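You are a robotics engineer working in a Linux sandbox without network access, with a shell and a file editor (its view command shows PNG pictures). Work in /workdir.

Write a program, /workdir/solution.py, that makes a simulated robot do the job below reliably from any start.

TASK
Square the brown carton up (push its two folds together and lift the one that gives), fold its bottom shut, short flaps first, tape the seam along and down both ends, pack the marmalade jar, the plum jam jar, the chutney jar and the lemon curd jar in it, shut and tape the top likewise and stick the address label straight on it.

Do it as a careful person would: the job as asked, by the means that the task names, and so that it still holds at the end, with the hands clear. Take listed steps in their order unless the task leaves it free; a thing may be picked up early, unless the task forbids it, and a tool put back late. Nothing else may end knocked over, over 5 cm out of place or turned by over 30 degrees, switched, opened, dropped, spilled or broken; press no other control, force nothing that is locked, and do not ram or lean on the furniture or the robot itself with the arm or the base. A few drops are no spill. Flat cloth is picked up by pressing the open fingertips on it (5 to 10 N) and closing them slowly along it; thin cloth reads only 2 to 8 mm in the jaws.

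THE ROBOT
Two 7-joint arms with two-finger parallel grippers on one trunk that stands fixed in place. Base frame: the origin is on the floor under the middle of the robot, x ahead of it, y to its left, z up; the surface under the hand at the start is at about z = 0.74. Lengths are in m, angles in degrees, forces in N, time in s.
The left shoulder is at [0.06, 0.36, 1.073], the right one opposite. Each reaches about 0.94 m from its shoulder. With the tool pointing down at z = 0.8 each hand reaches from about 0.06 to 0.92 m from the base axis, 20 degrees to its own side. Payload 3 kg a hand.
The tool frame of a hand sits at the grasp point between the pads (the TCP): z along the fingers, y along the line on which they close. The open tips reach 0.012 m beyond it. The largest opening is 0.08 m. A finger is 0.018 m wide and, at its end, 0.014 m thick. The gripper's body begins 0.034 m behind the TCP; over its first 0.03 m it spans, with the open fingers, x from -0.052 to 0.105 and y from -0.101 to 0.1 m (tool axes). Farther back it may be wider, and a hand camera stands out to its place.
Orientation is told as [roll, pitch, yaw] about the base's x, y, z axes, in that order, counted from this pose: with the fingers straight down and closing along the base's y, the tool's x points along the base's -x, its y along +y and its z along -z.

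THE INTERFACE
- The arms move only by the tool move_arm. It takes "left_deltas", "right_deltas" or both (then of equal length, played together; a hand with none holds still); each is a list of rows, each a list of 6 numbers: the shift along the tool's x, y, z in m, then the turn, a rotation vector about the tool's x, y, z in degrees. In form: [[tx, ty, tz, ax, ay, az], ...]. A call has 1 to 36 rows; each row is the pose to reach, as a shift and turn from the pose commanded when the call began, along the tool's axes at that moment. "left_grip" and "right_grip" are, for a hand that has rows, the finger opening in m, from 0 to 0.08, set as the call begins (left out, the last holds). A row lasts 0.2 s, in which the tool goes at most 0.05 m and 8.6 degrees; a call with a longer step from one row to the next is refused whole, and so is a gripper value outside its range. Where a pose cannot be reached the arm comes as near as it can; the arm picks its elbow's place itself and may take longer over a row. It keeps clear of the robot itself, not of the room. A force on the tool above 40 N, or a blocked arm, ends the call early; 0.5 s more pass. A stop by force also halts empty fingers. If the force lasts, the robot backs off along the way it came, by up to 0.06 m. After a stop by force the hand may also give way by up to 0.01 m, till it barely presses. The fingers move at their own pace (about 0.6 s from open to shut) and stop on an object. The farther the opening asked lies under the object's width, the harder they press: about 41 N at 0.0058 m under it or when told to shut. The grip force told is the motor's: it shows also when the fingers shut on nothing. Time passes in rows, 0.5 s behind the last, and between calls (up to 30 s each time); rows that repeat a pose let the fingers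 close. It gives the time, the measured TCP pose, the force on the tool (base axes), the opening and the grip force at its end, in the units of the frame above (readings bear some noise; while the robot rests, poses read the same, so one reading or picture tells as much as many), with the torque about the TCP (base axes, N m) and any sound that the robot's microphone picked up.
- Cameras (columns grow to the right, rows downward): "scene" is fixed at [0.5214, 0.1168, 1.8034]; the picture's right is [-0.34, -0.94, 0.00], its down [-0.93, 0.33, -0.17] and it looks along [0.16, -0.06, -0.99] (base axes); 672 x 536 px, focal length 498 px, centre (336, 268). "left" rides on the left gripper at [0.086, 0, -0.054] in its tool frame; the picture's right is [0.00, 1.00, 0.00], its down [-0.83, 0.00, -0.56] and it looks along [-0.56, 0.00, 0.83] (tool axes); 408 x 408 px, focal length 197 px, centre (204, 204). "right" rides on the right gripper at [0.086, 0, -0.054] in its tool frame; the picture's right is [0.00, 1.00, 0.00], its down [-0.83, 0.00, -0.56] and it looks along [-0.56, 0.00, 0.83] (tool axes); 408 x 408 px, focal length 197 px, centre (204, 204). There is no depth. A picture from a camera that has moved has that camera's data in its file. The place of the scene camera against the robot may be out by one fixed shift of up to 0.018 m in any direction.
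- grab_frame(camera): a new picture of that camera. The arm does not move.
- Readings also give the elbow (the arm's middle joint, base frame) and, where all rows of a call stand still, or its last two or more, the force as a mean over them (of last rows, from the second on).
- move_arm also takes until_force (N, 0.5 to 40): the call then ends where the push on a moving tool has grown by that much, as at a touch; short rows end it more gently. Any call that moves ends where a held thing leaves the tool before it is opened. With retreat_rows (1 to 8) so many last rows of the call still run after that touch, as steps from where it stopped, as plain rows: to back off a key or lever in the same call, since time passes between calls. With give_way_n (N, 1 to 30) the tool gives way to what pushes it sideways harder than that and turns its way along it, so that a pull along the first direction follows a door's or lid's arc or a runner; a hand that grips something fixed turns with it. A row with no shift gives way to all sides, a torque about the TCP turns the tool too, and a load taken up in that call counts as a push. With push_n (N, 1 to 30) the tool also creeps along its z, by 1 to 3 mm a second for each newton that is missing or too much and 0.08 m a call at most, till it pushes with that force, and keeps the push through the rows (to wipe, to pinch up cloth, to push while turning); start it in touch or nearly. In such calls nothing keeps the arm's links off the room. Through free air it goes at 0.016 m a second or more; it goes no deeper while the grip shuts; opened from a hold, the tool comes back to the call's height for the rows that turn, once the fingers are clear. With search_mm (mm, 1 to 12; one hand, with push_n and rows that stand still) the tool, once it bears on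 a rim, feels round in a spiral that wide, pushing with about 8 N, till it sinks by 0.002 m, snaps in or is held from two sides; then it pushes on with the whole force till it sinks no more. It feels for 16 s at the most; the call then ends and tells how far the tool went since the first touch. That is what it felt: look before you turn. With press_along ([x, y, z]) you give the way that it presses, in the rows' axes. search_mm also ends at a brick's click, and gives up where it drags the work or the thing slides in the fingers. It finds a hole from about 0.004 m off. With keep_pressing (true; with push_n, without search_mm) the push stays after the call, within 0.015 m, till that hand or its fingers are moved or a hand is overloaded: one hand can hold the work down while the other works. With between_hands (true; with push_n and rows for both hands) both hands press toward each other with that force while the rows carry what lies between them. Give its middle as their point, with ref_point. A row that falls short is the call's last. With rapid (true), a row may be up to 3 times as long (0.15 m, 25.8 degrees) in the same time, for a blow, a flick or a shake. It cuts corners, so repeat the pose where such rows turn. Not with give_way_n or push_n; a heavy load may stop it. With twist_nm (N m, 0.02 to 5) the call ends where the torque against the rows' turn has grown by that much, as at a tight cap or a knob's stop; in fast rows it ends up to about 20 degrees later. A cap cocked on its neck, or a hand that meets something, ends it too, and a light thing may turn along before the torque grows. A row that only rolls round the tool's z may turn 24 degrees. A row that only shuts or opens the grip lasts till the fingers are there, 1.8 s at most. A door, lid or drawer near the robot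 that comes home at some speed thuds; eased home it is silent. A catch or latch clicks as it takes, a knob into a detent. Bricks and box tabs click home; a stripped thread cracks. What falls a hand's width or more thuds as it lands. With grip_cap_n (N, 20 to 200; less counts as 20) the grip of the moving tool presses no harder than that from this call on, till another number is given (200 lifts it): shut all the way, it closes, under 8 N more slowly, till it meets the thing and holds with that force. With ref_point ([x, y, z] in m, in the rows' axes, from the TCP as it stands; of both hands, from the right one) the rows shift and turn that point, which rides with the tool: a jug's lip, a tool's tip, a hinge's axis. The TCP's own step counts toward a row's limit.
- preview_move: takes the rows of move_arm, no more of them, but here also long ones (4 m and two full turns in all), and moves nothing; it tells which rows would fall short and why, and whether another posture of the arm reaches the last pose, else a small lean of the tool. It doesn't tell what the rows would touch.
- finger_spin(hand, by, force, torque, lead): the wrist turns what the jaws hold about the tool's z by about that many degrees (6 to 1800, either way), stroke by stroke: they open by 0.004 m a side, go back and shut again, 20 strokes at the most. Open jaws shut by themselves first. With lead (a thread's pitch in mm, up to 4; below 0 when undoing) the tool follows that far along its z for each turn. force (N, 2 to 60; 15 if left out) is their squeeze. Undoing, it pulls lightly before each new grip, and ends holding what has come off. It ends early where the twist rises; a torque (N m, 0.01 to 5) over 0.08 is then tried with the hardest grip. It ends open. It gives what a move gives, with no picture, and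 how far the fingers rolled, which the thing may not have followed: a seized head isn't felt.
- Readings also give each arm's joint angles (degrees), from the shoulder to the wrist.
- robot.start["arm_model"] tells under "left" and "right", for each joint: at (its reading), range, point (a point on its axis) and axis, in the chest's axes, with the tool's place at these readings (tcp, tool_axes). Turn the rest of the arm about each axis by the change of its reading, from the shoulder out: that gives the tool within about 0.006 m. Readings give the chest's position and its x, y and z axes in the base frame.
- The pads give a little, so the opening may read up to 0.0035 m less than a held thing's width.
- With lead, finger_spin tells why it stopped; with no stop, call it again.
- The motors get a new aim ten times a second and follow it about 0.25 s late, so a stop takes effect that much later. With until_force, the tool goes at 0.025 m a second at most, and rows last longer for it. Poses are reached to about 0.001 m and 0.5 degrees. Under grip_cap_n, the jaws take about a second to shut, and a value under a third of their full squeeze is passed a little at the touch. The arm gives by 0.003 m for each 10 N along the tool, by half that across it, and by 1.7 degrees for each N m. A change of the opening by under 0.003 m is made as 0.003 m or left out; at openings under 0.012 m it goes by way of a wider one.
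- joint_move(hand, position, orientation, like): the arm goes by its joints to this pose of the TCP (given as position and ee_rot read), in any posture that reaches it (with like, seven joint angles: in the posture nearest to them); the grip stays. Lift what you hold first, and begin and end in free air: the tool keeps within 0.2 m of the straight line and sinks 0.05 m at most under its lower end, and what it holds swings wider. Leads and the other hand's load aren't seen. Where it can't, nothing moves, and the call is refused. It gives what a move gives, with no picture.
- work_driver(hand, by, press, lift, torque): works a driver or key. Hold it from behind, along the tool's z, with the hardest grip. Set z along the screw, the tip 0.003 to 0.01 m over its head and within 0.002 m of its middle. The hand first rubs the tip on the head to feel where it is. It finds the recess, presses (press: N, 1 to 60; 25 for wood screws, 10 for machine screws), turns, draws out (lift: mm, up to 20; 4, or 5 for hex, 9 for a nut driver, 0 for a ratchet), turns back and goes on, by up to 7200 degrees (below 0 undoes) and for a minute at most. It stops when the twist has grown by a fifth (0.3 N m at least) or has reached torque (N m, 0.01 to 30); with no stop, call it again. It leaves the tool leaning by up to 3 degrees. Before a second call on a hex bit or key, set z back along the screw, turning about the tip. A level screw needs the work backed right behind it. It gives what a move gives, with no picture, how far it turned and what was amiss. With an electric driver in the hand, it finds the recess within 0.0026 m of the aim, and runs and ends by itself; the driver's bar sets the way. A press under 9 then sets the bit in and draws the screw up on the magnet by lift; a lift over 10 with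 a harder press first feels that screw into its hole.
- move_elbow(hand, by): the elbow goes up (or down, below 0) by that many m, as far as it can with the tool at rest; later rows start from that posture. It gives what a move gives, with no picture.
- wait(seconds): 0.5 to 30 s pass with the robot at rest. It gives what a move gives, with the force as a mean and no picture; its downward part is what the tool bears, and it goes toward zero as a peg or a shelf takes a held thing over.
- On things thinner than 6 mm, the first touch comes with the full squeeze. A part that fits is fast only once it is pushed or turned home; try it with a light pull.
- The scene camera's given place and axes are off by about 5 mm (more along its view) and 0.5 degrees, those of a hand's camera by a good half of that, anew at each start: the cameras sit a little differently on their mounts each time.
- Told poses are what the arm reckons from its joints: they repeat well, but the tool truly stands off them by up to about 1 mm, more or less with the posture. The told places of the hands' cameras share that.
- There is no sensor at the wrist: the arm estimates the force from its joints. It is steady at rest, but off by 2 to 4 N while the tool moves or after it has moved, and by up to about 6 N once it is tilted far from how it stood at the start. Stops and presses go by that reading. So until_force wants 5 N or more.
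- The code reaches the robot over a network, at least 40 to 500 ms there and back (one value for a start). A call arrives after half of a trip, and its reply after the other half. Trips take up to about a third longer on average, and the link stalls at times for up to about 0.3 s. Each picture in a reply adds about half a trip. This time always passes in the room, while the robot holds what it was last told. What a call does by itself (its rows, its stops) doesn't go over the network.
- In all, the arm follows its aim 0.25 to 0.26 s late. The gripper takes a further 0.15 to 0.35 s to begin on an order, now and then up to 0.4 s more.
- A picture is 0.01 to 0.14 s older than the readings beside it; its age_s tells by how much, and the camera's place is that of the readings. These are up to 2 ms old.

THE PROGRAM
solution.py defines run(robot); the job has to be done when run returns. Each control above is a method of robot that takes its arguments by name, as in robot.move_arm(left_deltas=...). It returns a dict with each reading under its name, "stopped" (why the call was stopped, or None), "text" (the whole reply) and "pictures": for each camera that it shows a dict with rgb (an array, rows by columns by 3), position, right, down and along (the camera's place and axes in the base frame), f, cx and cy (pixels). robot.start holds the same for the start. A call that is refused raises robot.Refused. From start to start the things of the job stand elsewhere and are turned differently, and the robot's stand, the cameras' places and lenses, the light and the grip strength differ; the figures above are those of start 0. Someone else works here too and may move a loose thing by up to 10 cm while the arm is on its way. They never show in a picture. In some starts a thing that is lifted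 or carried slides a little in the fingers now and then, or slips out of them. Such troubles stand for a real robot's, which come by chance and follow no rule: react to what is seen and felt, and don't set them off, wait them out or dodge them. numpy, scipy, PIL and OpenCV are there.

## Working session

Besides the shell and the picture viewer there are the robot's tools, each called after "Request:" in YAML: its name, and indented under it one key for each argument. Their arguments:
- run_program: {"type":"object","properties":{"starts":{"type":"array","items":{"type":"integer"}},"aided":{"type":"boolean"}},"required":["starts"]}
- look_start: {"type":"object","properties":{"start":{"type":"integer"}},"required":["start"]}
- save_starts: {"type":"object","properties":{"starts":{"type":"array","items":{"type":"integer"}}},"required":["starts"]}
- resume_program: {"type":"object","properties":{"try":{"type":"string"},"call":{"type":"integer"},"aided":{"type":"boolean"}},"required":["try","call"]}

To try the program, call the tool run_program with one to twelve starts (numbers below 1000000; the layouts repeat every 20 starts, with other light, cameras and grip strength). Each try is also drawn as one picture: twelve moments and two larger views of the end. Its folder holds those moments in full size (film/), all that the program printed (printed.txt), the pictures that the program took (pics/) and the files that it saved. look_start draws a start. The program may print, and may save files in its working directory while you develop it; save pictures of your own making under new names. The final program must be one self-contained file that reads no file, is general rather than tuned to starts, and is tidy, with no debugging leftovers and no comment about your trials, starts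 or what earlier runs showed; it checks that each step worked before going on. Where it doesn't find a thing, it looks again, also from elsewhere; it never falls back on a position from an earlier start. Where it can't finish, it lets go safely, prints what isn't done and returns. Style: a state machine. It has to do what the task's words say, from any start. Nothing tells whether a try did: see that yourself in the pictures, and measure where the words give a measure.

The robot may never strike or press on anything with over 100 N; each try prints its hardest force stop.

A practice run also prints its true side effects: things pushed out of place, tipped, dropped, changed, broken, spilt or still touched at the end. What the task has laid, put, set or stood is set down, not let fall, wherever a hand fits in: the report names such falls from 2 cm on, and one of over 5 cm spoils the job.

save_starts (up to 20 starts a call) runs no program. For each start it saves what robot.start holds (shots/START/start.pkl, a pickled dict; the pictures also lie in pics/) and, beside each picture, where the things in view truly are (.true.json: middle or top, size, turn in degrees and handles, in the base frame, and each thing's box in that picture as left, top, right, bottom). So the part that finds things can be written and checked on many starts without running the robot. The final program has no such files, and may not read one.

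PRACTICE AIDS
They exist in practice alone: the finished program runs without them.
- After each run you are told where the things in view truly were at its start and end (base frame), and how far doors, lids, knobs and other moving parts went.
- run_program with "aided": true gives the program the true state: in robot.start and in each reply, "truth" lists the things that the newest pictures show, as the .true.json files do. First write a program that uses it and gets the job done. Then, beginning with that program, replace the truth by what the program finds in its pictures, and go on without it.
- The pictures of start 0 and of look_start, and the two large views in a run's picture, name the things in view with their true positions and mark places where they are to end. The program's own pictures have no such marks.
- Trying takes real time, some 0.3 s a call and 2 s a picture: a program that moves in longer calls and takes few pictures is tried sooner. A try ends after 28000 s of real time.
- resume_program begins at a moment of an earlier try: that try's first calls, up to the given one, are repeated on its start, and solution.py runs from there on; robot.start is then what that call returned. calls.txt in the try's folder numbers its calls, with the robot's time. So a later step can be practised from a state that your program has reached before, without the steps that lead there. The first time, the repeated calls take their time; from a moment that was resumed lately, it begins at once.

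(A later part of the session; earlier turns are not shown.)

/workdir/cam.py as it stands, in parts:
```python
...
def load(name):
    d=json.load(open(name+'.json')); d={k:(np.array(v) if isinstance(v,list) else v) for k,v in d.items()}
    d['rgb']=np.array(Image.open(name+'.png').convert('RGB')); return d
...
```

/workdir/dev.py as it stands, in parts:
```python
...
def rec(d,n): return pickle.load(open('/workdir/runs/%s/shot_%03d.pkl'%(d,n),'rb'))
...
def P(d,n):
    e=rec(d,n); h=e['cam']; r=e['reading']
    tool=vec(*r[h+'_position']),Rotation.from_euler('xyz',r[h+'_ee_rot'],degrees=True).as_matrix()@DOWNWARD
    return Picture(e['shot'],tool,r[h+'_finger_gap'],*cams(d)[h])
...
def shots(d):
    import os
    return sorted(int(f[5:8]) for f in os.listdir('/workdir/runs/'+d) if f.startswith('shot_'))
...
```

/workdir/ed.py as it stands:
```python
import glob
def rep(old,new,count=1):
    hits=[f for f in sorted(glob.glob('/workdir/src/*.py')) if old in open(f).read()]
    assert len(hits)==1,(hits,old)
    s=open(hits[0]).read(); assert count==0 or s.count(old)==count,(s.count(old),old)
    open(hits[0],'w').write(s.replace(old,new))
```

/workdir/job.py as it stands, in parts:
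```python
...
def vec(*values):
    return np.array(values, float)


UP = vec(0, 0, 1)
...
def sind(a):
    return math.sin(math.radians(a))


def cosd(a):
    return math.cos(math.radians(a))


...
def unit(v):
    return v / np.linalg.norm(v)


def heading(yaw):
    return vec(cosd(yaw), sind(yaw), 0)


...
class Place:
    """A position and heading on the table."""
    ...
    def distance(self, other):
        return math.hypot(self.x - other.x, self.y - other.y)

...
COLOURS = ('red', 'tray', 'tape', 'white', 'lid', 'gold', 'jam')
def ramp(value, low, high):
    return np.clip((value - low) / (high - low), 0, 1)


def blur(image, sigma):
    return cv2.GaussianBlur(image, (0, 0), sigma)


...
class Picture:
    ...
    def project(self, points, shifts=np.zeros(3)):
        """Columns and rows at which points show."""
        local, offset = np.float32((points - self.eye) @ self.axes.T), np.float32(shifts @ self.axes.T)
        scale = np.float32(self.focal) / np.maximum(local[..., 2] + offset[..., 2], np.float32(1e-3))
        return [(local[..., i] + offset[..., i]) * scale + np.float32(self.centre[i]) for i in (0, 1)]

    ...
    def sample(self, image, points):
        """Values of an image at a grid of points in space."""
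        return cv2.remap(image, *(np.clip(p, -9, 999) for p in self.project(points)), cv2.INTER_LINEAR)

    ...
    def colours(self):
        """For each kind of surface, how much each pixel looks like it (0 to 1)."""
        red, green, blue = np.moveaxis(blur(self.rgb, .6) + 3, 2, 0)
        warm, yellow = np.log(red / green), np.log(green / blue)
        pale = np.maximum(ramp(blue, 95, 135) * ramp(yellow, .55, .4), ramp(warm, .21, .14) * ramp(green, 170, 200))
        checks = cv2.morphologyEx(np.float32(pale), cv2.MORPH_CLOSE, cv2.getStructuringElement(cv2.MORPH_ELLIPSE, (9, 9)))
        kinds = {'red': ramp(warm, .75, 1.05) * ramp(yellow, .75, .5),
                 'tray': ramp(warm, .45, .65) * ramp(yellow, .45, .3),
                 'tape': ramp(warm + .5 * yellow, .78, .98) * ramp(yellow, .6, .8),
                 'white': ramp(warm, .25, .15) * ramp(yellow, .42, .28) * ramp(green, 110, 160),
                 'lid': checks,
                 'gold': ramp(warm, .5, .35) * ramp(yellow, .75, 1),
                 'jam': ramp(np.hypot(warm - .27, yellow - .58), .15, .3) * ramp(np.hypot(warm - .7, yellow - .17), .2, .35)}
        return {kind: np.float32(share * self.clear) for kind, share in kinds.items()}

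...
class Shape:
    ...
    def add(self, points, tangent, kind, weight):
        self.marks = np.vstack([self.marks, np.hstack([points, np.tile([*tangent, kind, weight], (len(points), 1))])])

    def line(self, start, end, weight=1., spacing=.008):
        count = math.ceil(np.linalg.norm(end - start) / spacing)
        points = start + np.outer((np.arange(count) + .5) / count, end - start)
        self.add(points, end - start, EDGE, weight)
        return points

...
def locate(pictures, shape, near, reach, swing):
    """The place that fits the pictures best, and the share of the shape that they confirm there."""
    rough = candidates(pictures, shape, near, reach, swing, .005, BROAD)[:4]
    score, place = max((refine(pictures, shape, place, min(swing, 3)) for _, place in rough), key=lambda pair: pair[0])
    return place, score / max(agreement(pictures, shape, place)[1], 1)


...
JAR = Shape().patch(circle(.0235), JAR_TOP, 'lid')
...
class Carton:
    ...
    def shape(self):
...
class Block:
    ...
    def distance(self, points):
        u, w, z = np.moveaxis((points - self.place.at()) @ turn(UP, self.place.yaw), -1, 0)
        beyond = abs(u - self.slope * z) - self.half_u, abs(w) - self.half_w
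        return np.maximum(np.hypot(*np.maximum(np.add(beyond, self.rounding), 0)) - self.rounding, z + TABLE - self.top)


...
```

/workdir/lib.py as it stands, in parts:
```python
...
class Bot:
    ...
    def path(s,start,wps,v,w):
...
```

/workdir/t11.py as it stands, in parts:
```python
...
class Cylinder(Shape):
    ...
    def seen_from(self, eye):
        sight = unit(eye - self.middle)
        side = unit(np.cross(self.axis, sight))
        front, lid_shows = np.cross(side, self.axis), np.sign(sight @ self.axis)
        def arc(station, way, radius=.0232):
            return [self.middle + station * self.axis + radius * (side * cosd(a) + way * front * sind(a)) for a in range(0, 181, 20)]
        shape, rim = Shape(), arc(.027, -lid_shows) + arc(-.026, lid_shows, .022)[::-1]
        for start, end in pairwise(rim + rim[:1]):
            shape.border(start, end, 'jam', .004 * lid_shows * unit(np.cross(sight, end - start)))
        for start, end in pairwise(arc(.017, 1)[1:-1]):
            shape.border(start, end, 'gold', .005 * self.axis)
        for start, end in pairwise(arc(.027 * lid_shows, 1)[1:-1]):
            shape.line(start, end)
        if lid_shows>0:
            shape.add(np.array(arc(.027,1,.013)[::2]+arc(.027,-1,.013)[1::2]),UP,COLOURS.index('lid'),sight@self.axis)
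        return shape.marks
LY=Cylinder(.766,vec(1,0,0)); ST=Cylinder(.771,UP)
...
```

```bash
cd /workdir; sed -i 's/.004 \* lid_shows \* unit/.004 * unit/' t11.py; python3 t11.py | cut -c1-100
```

```text
start46 17 marma dist 0.28 err 0.005 yaw   21 ( -68) q 0.49 rev 0.39  standing 0.23 lid 0.26
start46 27 marma dist 0.37 err 0.004 yaw -154 ( -68) q 0.37 rev 0.41  standing 0.19 lid 0.36
start46 27 chutn dist 0.31 err 0.007 yaw   44 ( -46) q 0.41 rev 0.36  standing 0.24 lid 0.27
start46 37 marma dist 0.32 err 0.008 yaw   25 ( -68) q 0.48 rev 0.40  standing 0.21 lid 0.29
start46 37 plum  dist 0.23 err 0.001 yaw   58 ( -32) q 0.46 rev 0.34  standing 0.25 lid 0.31
start46 47 marma dist 0.40 err 0.004 yaw   22 ( -68) q 0.49 rev 0.42  standing 0.35 lid 0.34
start46 47 plum  dist 0.35 err 0.001 yaw   58 ( -32) q 0.34 rev 0.28  standing 0.14 lid 0.35
start46 47 chutn dist 0.36 err 0.003 yaw   45 ( -46) q 0.45 rev 0.35  standing 0.27 lid 0.26
start46 47 lemon dist 0.38 err 0.001 yaw -133 ( -42) q 0.36 rev 0.22  standing 0.20 lid 0.31
start46 49 marma dist 0.21 err 0.002 yaw   23 ( -68) q 0.46 rev 0.42  standing 0.20 lid 0.34
start46 49 plum  dist 0.28 err 0.001 yaw   58 ( -32) q 0.37 rev 0.37  standing 0.26 lid 0.30
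start46 49 chutn dist 0.23 err 0.002 yaw   44 ( -46) q 0.43 rev 0.38  standing 0.31 lid 0.27
start46 49 lemon dist 0.34 err 0.002 yaw   45 ( -42) q 0.30 rev 0.38  standing 0.22 lid 0.25
start46 51 marma dist 0.25 err 0.004 yaw   22 ( -68) q 0.52 rev 0.41  standing 0.29 lid 0.25
start46 51 plum  dist 0.20 err 0.000 yaw   56 ( -32) q 0.37 rev 0.25  standing 0.22 lid 0.34
start46 51 chutn dist 0.22 err 0.003 yaw   45 ( -46) q 0.45 rev 0.35  standing 0.23 lid 0.21
start46 51 lemon dist 0.24 err 0.000 yaw -133 ( -42) q 0.44 rev 0.32  standing 0.21 lid 0.36
start46 53 marma dist 0.22 err 0.003 yaw   21 ( -68) q 0.47 rev 0.45  standing 0.25 lid 0.36
start46 53 plum  dist 0.27 err 0.000 yaw   59 ( -32) q 0.32 rev 0.28  standing 0.19 lid 0.32
start46 53 chutn dist 0.22 err 0.001 yaw   44 ( -46) q 0.41 rev 0.35  standing 0.28 lid 0.25
start46 53 lemon dist 0.34 err 0.002 yaw -130 ( -42) q 0.38 rev 0.33  standing 0.28 lid 0.33
start46 55 plum  dist 0.21 err 0.001 yaw   57 ( -32) q 0.43 rev 0.33  standing 0.18 lid 0.31
start46 55 lemon dist 0.23 err 0.001 yaw -135 ( -42) q 0.42 rev 0.31  standing 0.22 lid 0.29
start46 57 marma dist 0.52 err 0.003 yaw   23 ( -68) q 0.42 rev 0.40  standing 0.29 lid 0.34
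start46 57 plum  dist 0.50 err 0.002 yaw -122 ( -32) q 0.25 rev 0.28  standing 0.16 lid 0.37
start46 57 chutn dist 0.50 err 0.002 yaw   46 ( -46) q 0.43 rev 0.35  standing 0.26 lid 0.29
start46 57 lemon dist 0.52 err 0.002 yaw -133 ( -42) q 0.38 rev 0.23  standing 0.24 lid 0.32
start9 17 marma dist 0.27 err 0.004 yaw   36 ( -52) q 0.46 rev 0.38  standing 0.29 lid 0.25
start9 27 marma dist 0.36 err 0.002 yaw -142 ( -52) q 0.39 rev 0.43  standing 0.23 lid 0.45
start9 27 chutn dist 0.31 err 0.006 yaw   57 ( -33) q 0.42 rev 0.37  standing 0.28 lid 0.30
start9 37 marma dist 0.32 err 0.007 yaw   37 ( -52) q 0.45 rev 0.39  standing 0.23 lid 0.24
start9 37 plum  dist 0.23 err 0.002 yaw   68 ( -22) q 0.45 rev 0.36  standing 0.27 lid 0.35
start9 47 marma dist 0.39 err 0.003 yaw   38 ( -52) q 0.48 rev 0.42  standing 0.30 lid 0.35
start9 47 plum  dist 0.35 err 0.014 yaw   80 ( -22) q 0.18 rev 0.26  standing 0.20 lid 0.40
start9 47 chutn dist 0.36 err 0.002 yaw   56 ( -33) q 0.43 rev 0.34  standing 0.26 lid 0.33
start9 47 lemon dist 0.38 err 0.003 yaw -119 ( -30) q 0.43 rev 0.29  standing 0.23 lid 0.32
start9 49 marma dist 0.23 err 0.001 yaw   38 ( -52) q 0.40 rev 0.38  standing 0.26 lid 0.37
start9 49 plum  dist 0.32 err 0.000 yaw -116 ( -22) q 0.35 rev 0.32  standing 0.25 lid 0.31
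start9 49 chutn dist 0.26 err 0.002 yaw   56 ( -33) q 0.42 rev 0.33  standing 0.25 lid 0.20
start9 49 lemon dist 0.38 err 0.002 yaw   65 ( -30) q 0.26 rev 0.28  standing 0.23 lid 0.29
start9 51 marma dist 0.25 err 0.005 yaw   37 ( -52) q 0.50 rev 0.39  standing 0.26 lid 0.34
start9 51 plum  dist 0.21 err 0.002 yaw   69 ( -22) q 0.43 rev 0.36  standing 0.22 lid 0.34
start9 51 chutn dist 0.21 err 0.003 yaw   59 ( -33) q 0.43 rev 0.32  standing 0.26 lid 0.29
start9 51 lemon dist 0.26 err 0.002 yaw -120 ( -30) q 0.43 rev 0.32  standing 0.22 lid 0.37
start9 53 marma dist 0.28 err 0.003 yaw   38 ( -52) q 0.48 rev 0.40  standing 0.20 lid 0.35
start9 53 plum  dist 0.27 err 0.002 yaw   67 ( -22) q 0.29 rev 0.25  standing 0.18 lid 0.43
start9 53 chutn dist 0.22 err 0.001 yaw   59 ( -33) q 0.47 rev 0.44  standing 0.24 lid 0.33
start9 55 plum  dist 0.23 err 0.003 yaw   67 ( -22) q 0.47 rev 0.37  standing 0.23 lid 0.38
start9 55 lemon dist 0.22 err 0.001 yaw -119 ( -30) q 0.45 rev 0.35  standing 0.24 lid 0.33
start9 57 marma dist 0.52 err 0.002 yaw   39 ( -52) q 0.41 rev 0.37  standing 0.27 lid 0.35
start9 57 plum  dist 0.50 err 0.009 yaw -117 ( -22) q 0.24 rev 0.19  standing 0.20 lid 0.37
start9 57 chutn dist 0.50 err 0.002 yaw   58 ( -33) q 0.38 rev 0.33  standing 0.30 lid 0.36
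start9 57 lemon dist 0.52 err 0.002 yaw -119 ( -30) q 0.36 rev 0.26  standing 0.23 lid 0.35
start3 27 chutn dist 0.31 err 0.004 yaw   -4 ( -95) q 0.37 rev 0.25  standing 0.19 lid 0.26
start3 37 marma dist 0.31 err 0.006 yaw   23 ( -68) q 0.50 rev 0.40  standing 0.22 lid 0.27
start3 37 chutn dist 0.35 err 0.006 yaw  176 ( -95) q 0.27 rev 0.35  standing 0.11 lid 0.37
start3 37 lemon dist 0.26 err 0.002 yaw -126 ( -35) q 0.42 rev 0.34  standing 0.26 lid 0.39
start25 17 marma dist 0.28 err 0.005 yaw   12 ( -77) q 0.49 rev 0.39  standing 0.19 lid 0.26
start25 27 marma dist 0.37 err 0.005 yaw -161 ( -77) q 0.35 rev 0.42  standing 0.17 lid 0.44
start25 27 chutn dist 0.31 err 0.007 yaw   28 ( -60) q 0.41 rev 0.35  standing 0.19 lid 0.30
start25 37 marma dist 0.32 err 0.007 yaw   16 ( -77) q 0.48 rev 0.39  standing 0.21 lid 0.31
start25 37 plum  dist 0.22 err 0.002 yaw   66 ( -24) q 0.47 rev 0.39  standing 0.25 lid 0.31
start25 66 lemon dist 0.26 err 0.003 yaw -127 ( -35) q 0.43 rev 0.41  standing 0.20 lid 0.21
start10 222 chutn dist 0.23 err 0.002 yaw   53 ( 104) q 0.33 rev 0.27  standing 0.31 lid 0.58
start10 237 chutn dist 0.23 err 0.002 yaw   55 ( 104) q 0.34 rev 0.27  standing 0.32 lid 0.60
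start10 239 chutn dist 0.41 err 0.001 yaw   55 ( 104) q 0.26 rev 0.26  standing 0.13 lid 0.57
start10 252 chutn dist 0.23 err 0.002 yaw   52 ( 104) q 0.33 rev 0.28  standing 0.29 lid 0.57
start10 254 chutn dist 0.49 err 0.002 yaw   53 ( 104) q 0.34 rev 0.27  standing 0.18 lid 0.70
start10 269 chutn dist 0.23 err 0.003 yaw   50 ( 104) q 0.32 rev 0.27  standing 0.30 lid 0.58
start10 284 chutn dist 0.23 err 0.002 yaw   52 ( 104) q 0.33 rev 0.27  standing 0.29 lid 0.58
start10 286 chutn dist 0.41 err 0.001 yaw   54 ( 104) q 0.25 rev 0.28  standing 0.14 lid 0.58
```

```bash
cd /workdir; python3 - <<'E'
from t11 import *
for d in ('070_start46','070_start9','070_start3','070_start25'):
    for n in shots(d):
        e=rec(d,n)
        J={k:v for k,v in e['truth'].items() if 'jar' in k and v.get('tilt',0)>60}
        if not J or e['cam']!='left' or n not in(37,47,49,51,55,66): continue
        p=P(d,n)
        for k,v in J.items():
            c=vec(*v['centre']); x,y=p.project(c[None])
            if not(20<x[0]<390 and 20<y[0]<300) or k[0] not in 'lp': continue
            ax=heading(v['yaw']+90); s=unit(p.eye-c); side=unit(np.cross(ax,s)); fr=np.cross(side,ax)
            out=[]
            for st in (.022,-.022):
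                pts=np.array([[c+ax*st+.0232*(side*cosd(a)+fr*sind(a)) for a in range(30,151,20)]])
                r,g,b=(p.sample(blur(p.rgb,.6),pts)[0]+3).T
                out.append('w %s y %s g %s'%(np.round(np.percentile(np.log(r/g),[20,50,80]),2),np.round(np.percentile(np.log(g/b),[20,50,80]),2),np.round(np.percentile(g,[10,50,90])).astype(int)))
            print(d[4:],n,k[:4],'|',' || '.join(out))
E
```

```text
start46 37 plum | w [0.28 0.31 0.38] y [0.75 0.84 0.97] g [ 87 126 182] || w [0.5  0.53 0.6 ] y [0.06 0.1  0.19] g [34 40 47]
start46 47 plum | w [0.17 0.28 0.49] y [0.75 0.89 0.96] g [ 89 129 222] || w [0.56 0.7  0.94] y [-0.16 -0.06 -0.03] g [28 51 69]
start46 47 lemo | w [0.18 0.31 0.55] y [0.7  0.85 1.02] g [ 62 126 253] || w [0.19 0.23 0.3 ] y [1.46 1.52 1.61] g [135 200 222]
start46 49 plum | w [0.23 0.34 0.63] y [0.66 0.73 0.75] g [ 59  98 132] || w [0.59 0.63 0.66] y [0.23 0.26 0.34] g [ 80  90 109]
start46 49 lemo | w [0.27 0.31 0.75] y [0.9  1.09 1.26] g [ 57  84 145] || w [0.24 0.28 0.37] y [0.91 0.91 0.95] g [ 78 120 165]
start46 51 plum | w [0.24 0.27 0.55] y [0.99 1.01 1.14] g [ 68 125 150] || w [0.61 0.76 1.  ] y [-0.16 -0.04  0.09] g [25 32 51]
start46 51 lemo | w [0.2  0.31 0.65] y [0.75 1.   1.06] g [ 53 115 253] || w [0.21 0.24 0.38] y [1.44 1.55 1.64] g [109 191 219]
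start46 55 plum | w [0.25 0.28 0.46] y [0.81 0.96 1.  ] g [ 78 127 218] || w [0.29 0.51 0.83] y [-0.04  0.12  0.16] g [27 49 91]
start46 55 lemo | w [0.18 0.27 0.62] y [0.78 0.92 1.01] g [ 40 146 270] || w [0.23 0.26 0.37] y [1.44 1.55 1.67] g [104 174 206]
start9 37 plum | w [0.27 0.31 0.32] y [0.6  0.85 0.93] g [117 127 235] || w [0.47 0.69 0.76] y [-0.05  0.03  0.14] g [34 37 51]
start9 47 plum | w [0.17 0.33 0.6 ] y [0.65 1.02 1.05] g [ 63 104 266] || w [0.63 0.7  0.87] y [-0.11 -0.08  0.06] g [39 49 55]
start9 47 lemo | w [0.22 0.3  0.72] y [0.66 0.85 1.12] g [ 62 120 261] || w [0.21 0.23 0.33] y [1.18 1.46 1.47] g [135 205 222]
start9 49 plum | w [0.27 0.4  0.63] y [0.65 0.75 0.88] g [ 63  83 115] || w [0.34 0.49 0.54] y [0.23 0.27 0.4 ] g [ 92  97 107]
start9 49 lemo | w [0.25 0.31 0.46] y [0.87 1.05 1.4 ] g [ 82 117 138] || w [0.24 0.24 0.25] y [0.59 0.69 0.74] g [103 135 148]
start9 51 plum | w [0.22 0.31 0.69] y [0.72 0.96 0.98] g [ 63 122 217] || w [0.64 0.75 0.9 ] y [-0.18 -0.1   0.15] g [34 52 68]
start9 51 lemo | w [0.26 0.3  0.87] y [0.68 0.97 1.05] g [ 56 122 205] || w [0.21 0.23 0.41] y [0.98 1.03 1.3 ] g [125 192 224]
start9 55 plum | w [0.27 0.29 0.31] y [0.57 0.76 0.87] g [124 144 230] || w [0.52 0.61 0.81] y [-0.06 -0.    0.1 ] g [36 43 53]
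start9 55 lemo | w [0.2  0.32 0.76] y [0.74 0.82 0.96] g [ 47 125 230] || w [0.24 0.27 0.35] y [1.2  1.5  1.52] g [110 167 189]
start3 37 lemo | w [0.27 0.29 0.36] y [0.68 0.78 0.87] g [108 138 189] || w [0.17 0.21 0.28] y [1.14 1.37 1.39] g [151 198 220]
start25 37 plum | w [0.26 0.28 0.32] y [0.62 0.87 0.92] g [ 98 123 210] || w [0.47 0.54 0.67] y [-0.06 -0.03  0.16] g [35 37 45]
start25 66 plum | w [0.03 0.07 0.11] y [0.29 0.3  0.41] g [ 37  47 115] || w [0.11 0.11 0.15] y [0.28 0.29 0.3 ] g [ 43 136 144]
start25 66 lemo | w [0.12 0.18 0.34] y [0.3  0.38 0.9 ] g [42 44 70] || w [0.23 0.25 0.3 ] y [1.01 1.32 1.35] g [129 159 190]
```

```bash
cd /workdir; python3 - <<'E'
from ed import rep
rep("'gold': ramp(warm, .5, .35) * ramp(yellow, .75, 1),","'gold': ramp(warm, .5, .38) * ramp(yellow, .65, .8) * ramp(yellow, 1.25, 1.05),")
s=open('t11.py').read()
s=s.replace("""        for start, end in pairwise(arc(.027 * lid_shows, 1)[1:-1]):
            shape.line(start, end)""","""        for station in (.027 * lid_shows, .003, -.016):
            for start, end in pairwise(arc(station, 1)[1:-1]):
                shape.line(start, end)
        shape.add(np.array(arc(.022, 1)[1:-1]), UP, COLOURS.index('gold'), 2)
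        shape.add(np.array(arc(-.021, 1)[1:-1]), UP, COLOURS.index('gold'), -2)""")
open('t11.py','w').write(s)
E
python3 t11.py | awk '{e=$9-($0~/xx/); print}' | python3 -c "
import sys,re
for l in sys.stdin:
    m=re.search(r'yaw +(\S+) \( *(\S+)\) q (\S+) rev (\S+)  standing (\S+)',l); d=(float(m[1])-float(m[2])-90+180)%360-180
    if abs(d)>8 or float(m[3])-float(m[4])<.06 or float(m[3])-float(m[5])<.06: print('%4.0f'%d,l.strip())
"
```

```text
  -3 start46 47 lemon dist 0.38 err 0.002 yaw   45 ( -42) q 0.25 rev 0.23  standing 0.18 lid 0.31
  -1 start46 49 lemon dist 0.34 err 0.001 yaw   47 ( -42) q 0.32 rev 0.27  standing 0.21 lid 0.25
-178 start46 53 lemon dist 0.34 err 0.001 yaw -130 ( -42) q 0.30 rev 0.29  standing 0.22 lid 0.33
-179 start46 57 lemon dist 0.52 err 0.002 yaw -131 ( -42) q 0.25 rev 0.25  standing 0.19 lid 0.32
   0 start9 47 lemon dist 0.38 err 0.002 yaw   60 ( -30) q 0.31 rev 0.27  standing 0.19 lid 0.32
   5 start9 49 lemon dist 0.38 err 0.002 yaw   65 ( -30) q 0.26 rev 0.23  standing 0.19 lid 0.29
   0 start9 51 lemon dist 0.26 err 0.001 yaw   60 ( -30) q 0.32 rev 0.29  standing 0.19 lid 0.37
 175 start9 57 plum  dist 0.50 err 0.009 yaw -117 ( -22) q 0.20 rev 0.24  standing 0.18 lid 0.37
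 178 start9 57 lemon dist 0.52 err 0.002 yaw -122 ( -30) q 0.26 rev 0.23  standing 0.21 lid 0.35
 176 start3 37 chutn dist 0.35 err 0.007 yaw  171 ( -95) q 0.22 rev 0.29  standing 0.09 lid 0.37
-174 start25 27 marma dist 0.37 err 0.005 yaw -161 ( -77) q 0.27 rev 0.35  standing 0.13 lid 0.44
 176 start25 66 lemon dist 0.26 err 0.003 yaw -129 ( -35) q 0.30 rev 0.30  standing 0.17 lid 0.21
-141 start10 222 chutn dist 0.23 err 0.002 yaw   53 ( 104) q 0.30 rev 0.16  standing 0.11 lid 0.58
-139 start10 237 chutn dist 0.23 err 0.002 yaw   55 ( 104) q 0.30 rev 0.17  standing 0.29 lid 0.60
-139 start10 239 chutn dist 0.41 err 0.001 yaw   55 ( 104) q 0.25 rev 0.16  standing 0.10 lid 0.57
-141 start10 252 chutn dist 0.23 err 0.002 yaw   53 ( 104) q 0.29 rev 0.17  standing 0.11 lid 0.57
-141 start10 254 chutn dist 0.49 err 0.002 yaw   53 ( 104) q 0.32 rev 0.17  standing 0.15 lid 0.70
-143 start10 269 chutn dist 0.23 err 0.002 yaw   51 ( 104) q 0.29 rev 0.16  standing 0.11 lid 0.58
-142 start10 284 chutn dist 0.23 err 0.002 yaw   52 ( 104) q 0.29 rev 0.16  standing 0.11 lid 0.58
-139 start10 286 chutn dist 0.41 err 0.001 yaw   55 ( 104) q 0.24 rev 0.17  standing 0.11 lid 0.58
```

```bash
cd /workdir; grep -h -A3 "== pack" runs/06[4-7]*/trace.txt | grep locate | sed 's/.* q//' | awk '{print $1}' | sort -n | uniq -c | tr '\n' ';'; echo; grep -h -A4 "== pack" runs/06[4-7]*/trace.txt | head -12; python3 - <<'E'
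import pickle
s=pickle.load(open('/workdir/shots/0/start.pkl','rb'))
for j in s['arm_model']['left']['joints'] if 'joints' in s['arm_model']['left'] else s['arm_model']['left']: print(j)
E
cat kin.py t9.py layouts.py
```

```text
      4 0.02;      1 0.03;      1 0.34;      1 0.36;      3 0.37;      5 0.38;      2 0.39;      4 0.40;      5 0.41;      7 0.42;      5 0.43;      2 0.44;      4 0.45;      3 0.46;      3 0.47;      7 0.48;      9 0.49;      6 0.50;      3 0.51;      3 0.52;      4 0.53;      3 0.54;      6 0.55;      3 0.56;      3 0.57;      2 0.58;      1 0.59;      2 0.60;
== pack call 174 t403
   175 t408.6 m L [0.623, 0.239, 1.0] F[-0.3, -0.2, -0.6] g0.0801 q[29, 10, -18, 118, 4, 53, -23] R [0.48, -0.551, 1.1] F[-0.3, 1.1, -0.3] g0.0799 q[15, -20, -36, 132, -13, 65, -14] 
   176 t409.8 m L [0.624, 0.239, 0.91] F[-0.2, -0.3, 0.3] g0.0801 q[31, 18, -19, 121, 9, 42, -27] 
  . locate (0.6228 0.2402 0.0) q0.42 0.0s
   178 t411.6 m L [0.623, 0.239, 0.83] F[-1.2, -0.1, 0.7] g0.0680 q[28, 28, -16, 121, 14, 33, -30] 
--
== pack call 189 t430
   190 t434.7 m L [0.597, 0.16, 1.0] F[0.6, 0.4, 0.7] g0.0796 q[30, 9, -10, 119, 2, 53, -14] R [0.481, -0.55, 1.1] F[0.1, -0.1, 0.0] g0.0799 q[15, -20, -36, 131, -12, 66, -14] 
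   191 t435.9 m L [0.597, 0.16, 0.91] F[0.5, 0.2, 0.4] g0.0796 q[33, 17, -13, 122, 6, 41, -17] 
  . locate (0.5994 0.1602 0.0) q0.49 0.0s
   193 t437.1 m L [0.599, 0.16, 0.831] F[0.2, -0.6, 0.8] g0.0678 q[31, 27, -10, 122, 9, 32, -19] 
--
at
range
point
axis
slides
tcp
tool_axes
import numpy as np,pickle,math
from scipy.spatial.transform import Rotation as Rot
from lib import *
_d=pickle.load(open('/workdir/shots/0/start.pkl','rb'))
def rodr(a,t):
    K=np.array([[0,-a[2],a[1]],[a[2],0,-a[0]],[-a[1],a[0],0]]); return np.eye(3)+math.sin(t)*K+(1-math.cos(t))*K@K
class Arm:
    def __init__(s,h):
        m=_d['arm_model'][h]; s.at=np.radians(m['at']); s.rng=np.radians(m['range']); c=V(0,0,1.073)
        s.pt=np.array(m['point'])+c; s.ax=np.array([unit(a) for a in m['axis']]); s.tcp=V(*m['tcp'])+c; s.R=np.array(m['tool_axes']).T
    def fk(s,q):
        R=np.eye(3);t=np.zeros(3);P=[];A=[]
        for i in range(7):
            P.append(R@s.pt[i]+t);A.append(R@s.ax[i])
            Ri=rodr(s.ax[i],q[i]-s.at[i]); t=R@(s.pt[i]-Ri@s.pt[i])+t; R=R@Ri
        return R@s.tcp+t,R@s.R,np.array(P),np.array(A)
    def ik(s,p,R,q,it=60,center=0.05):
        q=q.copy(); mid=s.rng.mean(1); half=(s.rng[:,1]-s.rng[:,0])/2
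        for k in range(it):
            x,Rx,P,A=s.fk(q); e=np.r_[p-x,0.3*Rot.from_matrix(R@Rx.T).as_rotvec()]
            J=np.vstack([np.cross(A,x-P).T,0.3*A.T]); Ji=J.T@np.linalg.inv(J@J.T+1e-4*np.eye(6))
            n=(q-mid)/half; dq=Ji@e
            if k<it-8: dq+=(np.eye(7)-Ji@J)@(-center*10*n**5)
            dq*=min(1,0.3/max(1e-9,abs(dq).max())); q=np.clip(q+dq,s.rng[:,0],s.rng[:,1])
        x,Rx,P,A=s.fk(q)
        return q,np.linalg.norm(p-x)+0.003*ang(R,Rx)
    def margin(s,q): return np.degrees(np.minimum(q-s.rng[:,0],s.rng[:,1]-q).min())
    def solve(s,p,R,n=8,seed=0):
        g=np.random.default_rng(seed); out=[]
        for k in range(n):
            q0=s.at if k==0 else np.clip(s.at+g.normal(size=7)*[0.7,0.5,0.7,0.3,1.2,0.6,1.5],s.rng[:,0],s.rng[:,1])
            q,e=s.ik(np.asarray(p,float),R,q0)
            if e<0.002: out.append(q)
        return out
    def track(s,poses,q):
        qs=[];worst=0
        for p,R in poses:
            q,e=s.ik(np.asarray(p,float),R,q,it=20); qs.append(q); worst=max(worst,e)
        return np.array(qs),worst
ARM={h:Arm(h) for h in('left','right')}
def deg(q): return np.round(np.degrees(q)).astype(int).tolist()
import kin
from dev import *
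import job
A=kin.ARM['left']; print(np.degrees(A.rng).round().tolist())
def pose(c,off,pitch=28):
    p,R=tipping(c,c.place,0); pl=c.place
    pt=heading(pl.yaw+90-off)
    return p,turn(pl.u,-pitch)@tool_axes(pt,np.cross(UP,pt))
def bestq(p,R):
    q=np.radians([20,35,30,125,-140,35,70.])
    q,e=A.ik(p,R,q,it=80,center=.02)
    return q,e
for c in (Carton(Place(.55,-.156,-108.7),skew=56),Carton(Place(.51,-.22,-113),skew=56),Carton(Place(.51,-.23,-113),sealed=True,skew=88),Carton(Place(.55,-.19,-109),sealed=True,skew=88),Carton(Place(.61,-.22,-101),sealed=True,skew=88),Carton(Place(.48,-.24,-109),sealed=True,skew=88)):
    print(c.place,c.sealed,'now',np.clip(c.place.yaw+136,15,40))
    for off,pitch in ((27,28),(15,28),(5,28),(-5,28),(15,36),(27,36)):
        p,R=pose(c,off,pitch); out=[]
        for pp in (p-.055*unit(R[:,2]*(1,1,0))+UP*.01,p):
            q,e=bestq(pp,R); out.append('%s e%.3f'%(kin.deg(q),e))
        print('   ',off,pitch,*out,np.round(backed((p,R),.21)[0],2))
from dev import *
GUNS=[(.72,-.525,5),(.546,-.497,6),(.469,-.616,16),(.551,-.565,8),(.561,-.637,-9),(.54,-.528,3),(.44,-.535,10),(.474,-.618,13),(.49,-.523,-12),(.438,-.577,8),(.443,-.534,17),(.452,-.537,-14),(.442,-.523,14),(.552,-.395,1),(.502,-.515,2),(.44,-.535,10),(.418,-.649,12),(.461,-.624,6),(.431,-.522,12),(.477,-.566,-1)]
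def rundir(n): return '/workdir/runs/%s_start%d'%('053' if n<10 else '054',100+n)
def truth(n):
    T=things(n)
    for e in records(rundir(n)): T.update(e['truth'])
    t=T['brown carton inside']; p=Place(*t['top'][:2],t['yaw']).shifted(.075,.045)
    if 'brown carton' in T: p=Place(*T['brown carton']['centre'][:2],t['yaw']).shifted(.075,0)
    P=lambda k:Place(*T[k]['centre'][:2],T[k]['yaw']) if k in T else None
    return dict(flat=p,gun=Place(*GUNS[n]),tray=P('red tray'),feeder=P('label feeder'),label=P('address label'),leaflet=P('carton leaflet'),jars=[P(k+' jar') for k in('marmalade','plum jam','chutney','lemon curd')])
def pictures(d):
    L=records(d); out=[]; cal={}
    for e in L:
        h=e['cam']; s=shot(e['file']); r=e['reading']
        tool=(vec(*r[h+'_position']),Rotation.from_euler('xyz',r[h+'_ee_rot'],degrees=True).as_matrix()@DOWNWARD)
        if h not in cal: cal[h]=calibration(s,tool)
        p=Picture(s,tool,r[h+'_finger_gap'],*cal[h]); p.log=e; out.append(p)
    return out
def first(d,h):
    P=pictures(d); s=shot(d+'/pics/000_'+h); e=[p for p in P if p.log['cam']==h][0]; r=e.log['reading']
    tool=(vec(*r[h+'_position']),Rotation.from_euler('xyz',r[h+'_ee_rot'],degrees=True).as_matrix()@DOWNWARD)
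    return Picture(s,toolof(s),.08,*calibration(shot(e.log['file']),tool))
if __name__=='__main__':
    for n in range(20):
        t=truth(n); print('%2d'%n,*['%s %s'%(k[:4],'%.2f %5.2f %4.0f |'%(p.x,p.y,p.yaw) if p else ' '*15+' |') for k,p in t.items() if k not in('jars','label')])
```

```bash
cd /workdir; cat > t12.py <<'E'
from t11 import *
import os
from multiprocessing import Pool
def one(d):
    out=[]
    for n in shots(d):
        e=rec(d,n)
        if e['tag']!='pack' or e['cam']!='left' or e['reading']['left_position'][2]>.95: continue
        p=P(d,n); c=e['reading']['left_position']; near=Place(*c[:2])
        u,qu=locate([p],JAR,near,.02,0); s,qs=locate([p],ST,near,.02,0)
        l,ql=max((locate([p],LY,replace(near,yaw=y),.02,90) for y in (0,180)),key=lambda f:f[1])
        out.append((qu,qs,ql,s.distance(u),d,n))
    return out
R=sum(Pool(6).map(one,[os.path.basename(d) for d in glob.glob('runs/06[4-7]*')]),[])
R.sort(key=lambda r:r[1]-r[2])
for r in R[:22]+R[-3:]: print('lid %.2f standing %.2f lying %.2f d %.4f %s %d'%r)
print(len(R),np.percentile([r[3] for r in R],[50,90,100]))
E
nproc; time python3 t12.py
```

```text
2
lid 0.11 standing 0.04 lying 0.10 d 0.0225 065_start10 222
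lid 0.10 standing 0.04 lying 0.09 d 0.0253 065_start10 237
lid 0.11 standing 0.04 lying 0.08 d 0.0246 065_start10 269
lid 0.02 standing 0.04 lying 0.08 d 0.0048 065_start10 252
lid 0.10 standing 0.09 lying 0.09 d 0.0153 065_start10 284
lid 0.53 standing 0.28 lying 0.24 d 0.0020 065_start7 239
lid 0.49 standing 0.23 lying 0.17 d 0.0030 064_start11 213
lid 0.48 standing 0.23 lying 0.17 d 0.0030 064_start2 173
lid 0.59 standing 0.26 lying 0.20 d 0.0024 064_start1 214
lid 0.48 standing 0.21 lying 0.14 d 0.0040 067_start30 200
lid 0.37 standing 0.24 lying 0.17 d 0.0028 065_start16 220
lid 0.40 standing 0.23 lying 0.16 d 0.0066 067_start23 195
lid 0.39 standing 0.21 lying 0.14 d 0.0012 067_start20 257
lid 0.45 standing 0.29 lying 0.22 d 0.0038 065_start14 206
lid 0.39 standing 0.24 lying 0.16 d 0.0022 067_start16 205
lid 0.55 standing 0.31 lying 0.23 d 0.0004 065_start17 305
lid 0.43 standing 0.23 lying 0.15 d 0.0021 064_start6 198
lid 0.55 standing 0.26 lying 0.18 d 0.0024 067_start20 272
lid 0.43 standing 0.24 lying 0.15 d 0.0039 067_start31 198
lid 0.48 standing 0.23 lying 0.14 d 0.0038 065_start10 189
lid 0.55 standing 0.29 lying 0.20 d 0.0031 065_start18 228
lid 0.44 standing 0.26 lying 0.17 d 0.0034 064_start1 169
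lid 0.42 standing 0.30 lying 0.15 d 0.0021 065_start4 170
lid 0.49 standing 0.35 lying 0.19 d 0.0026 064_start11 243
lid 0.38 standing 0.31 lying 0.15 d 0.0011 067_start15 175
102 [0.00245759 0.00379577 0.02525787]
real	0m22.376s
user	0m40.263s
sys	0m1.703s
```

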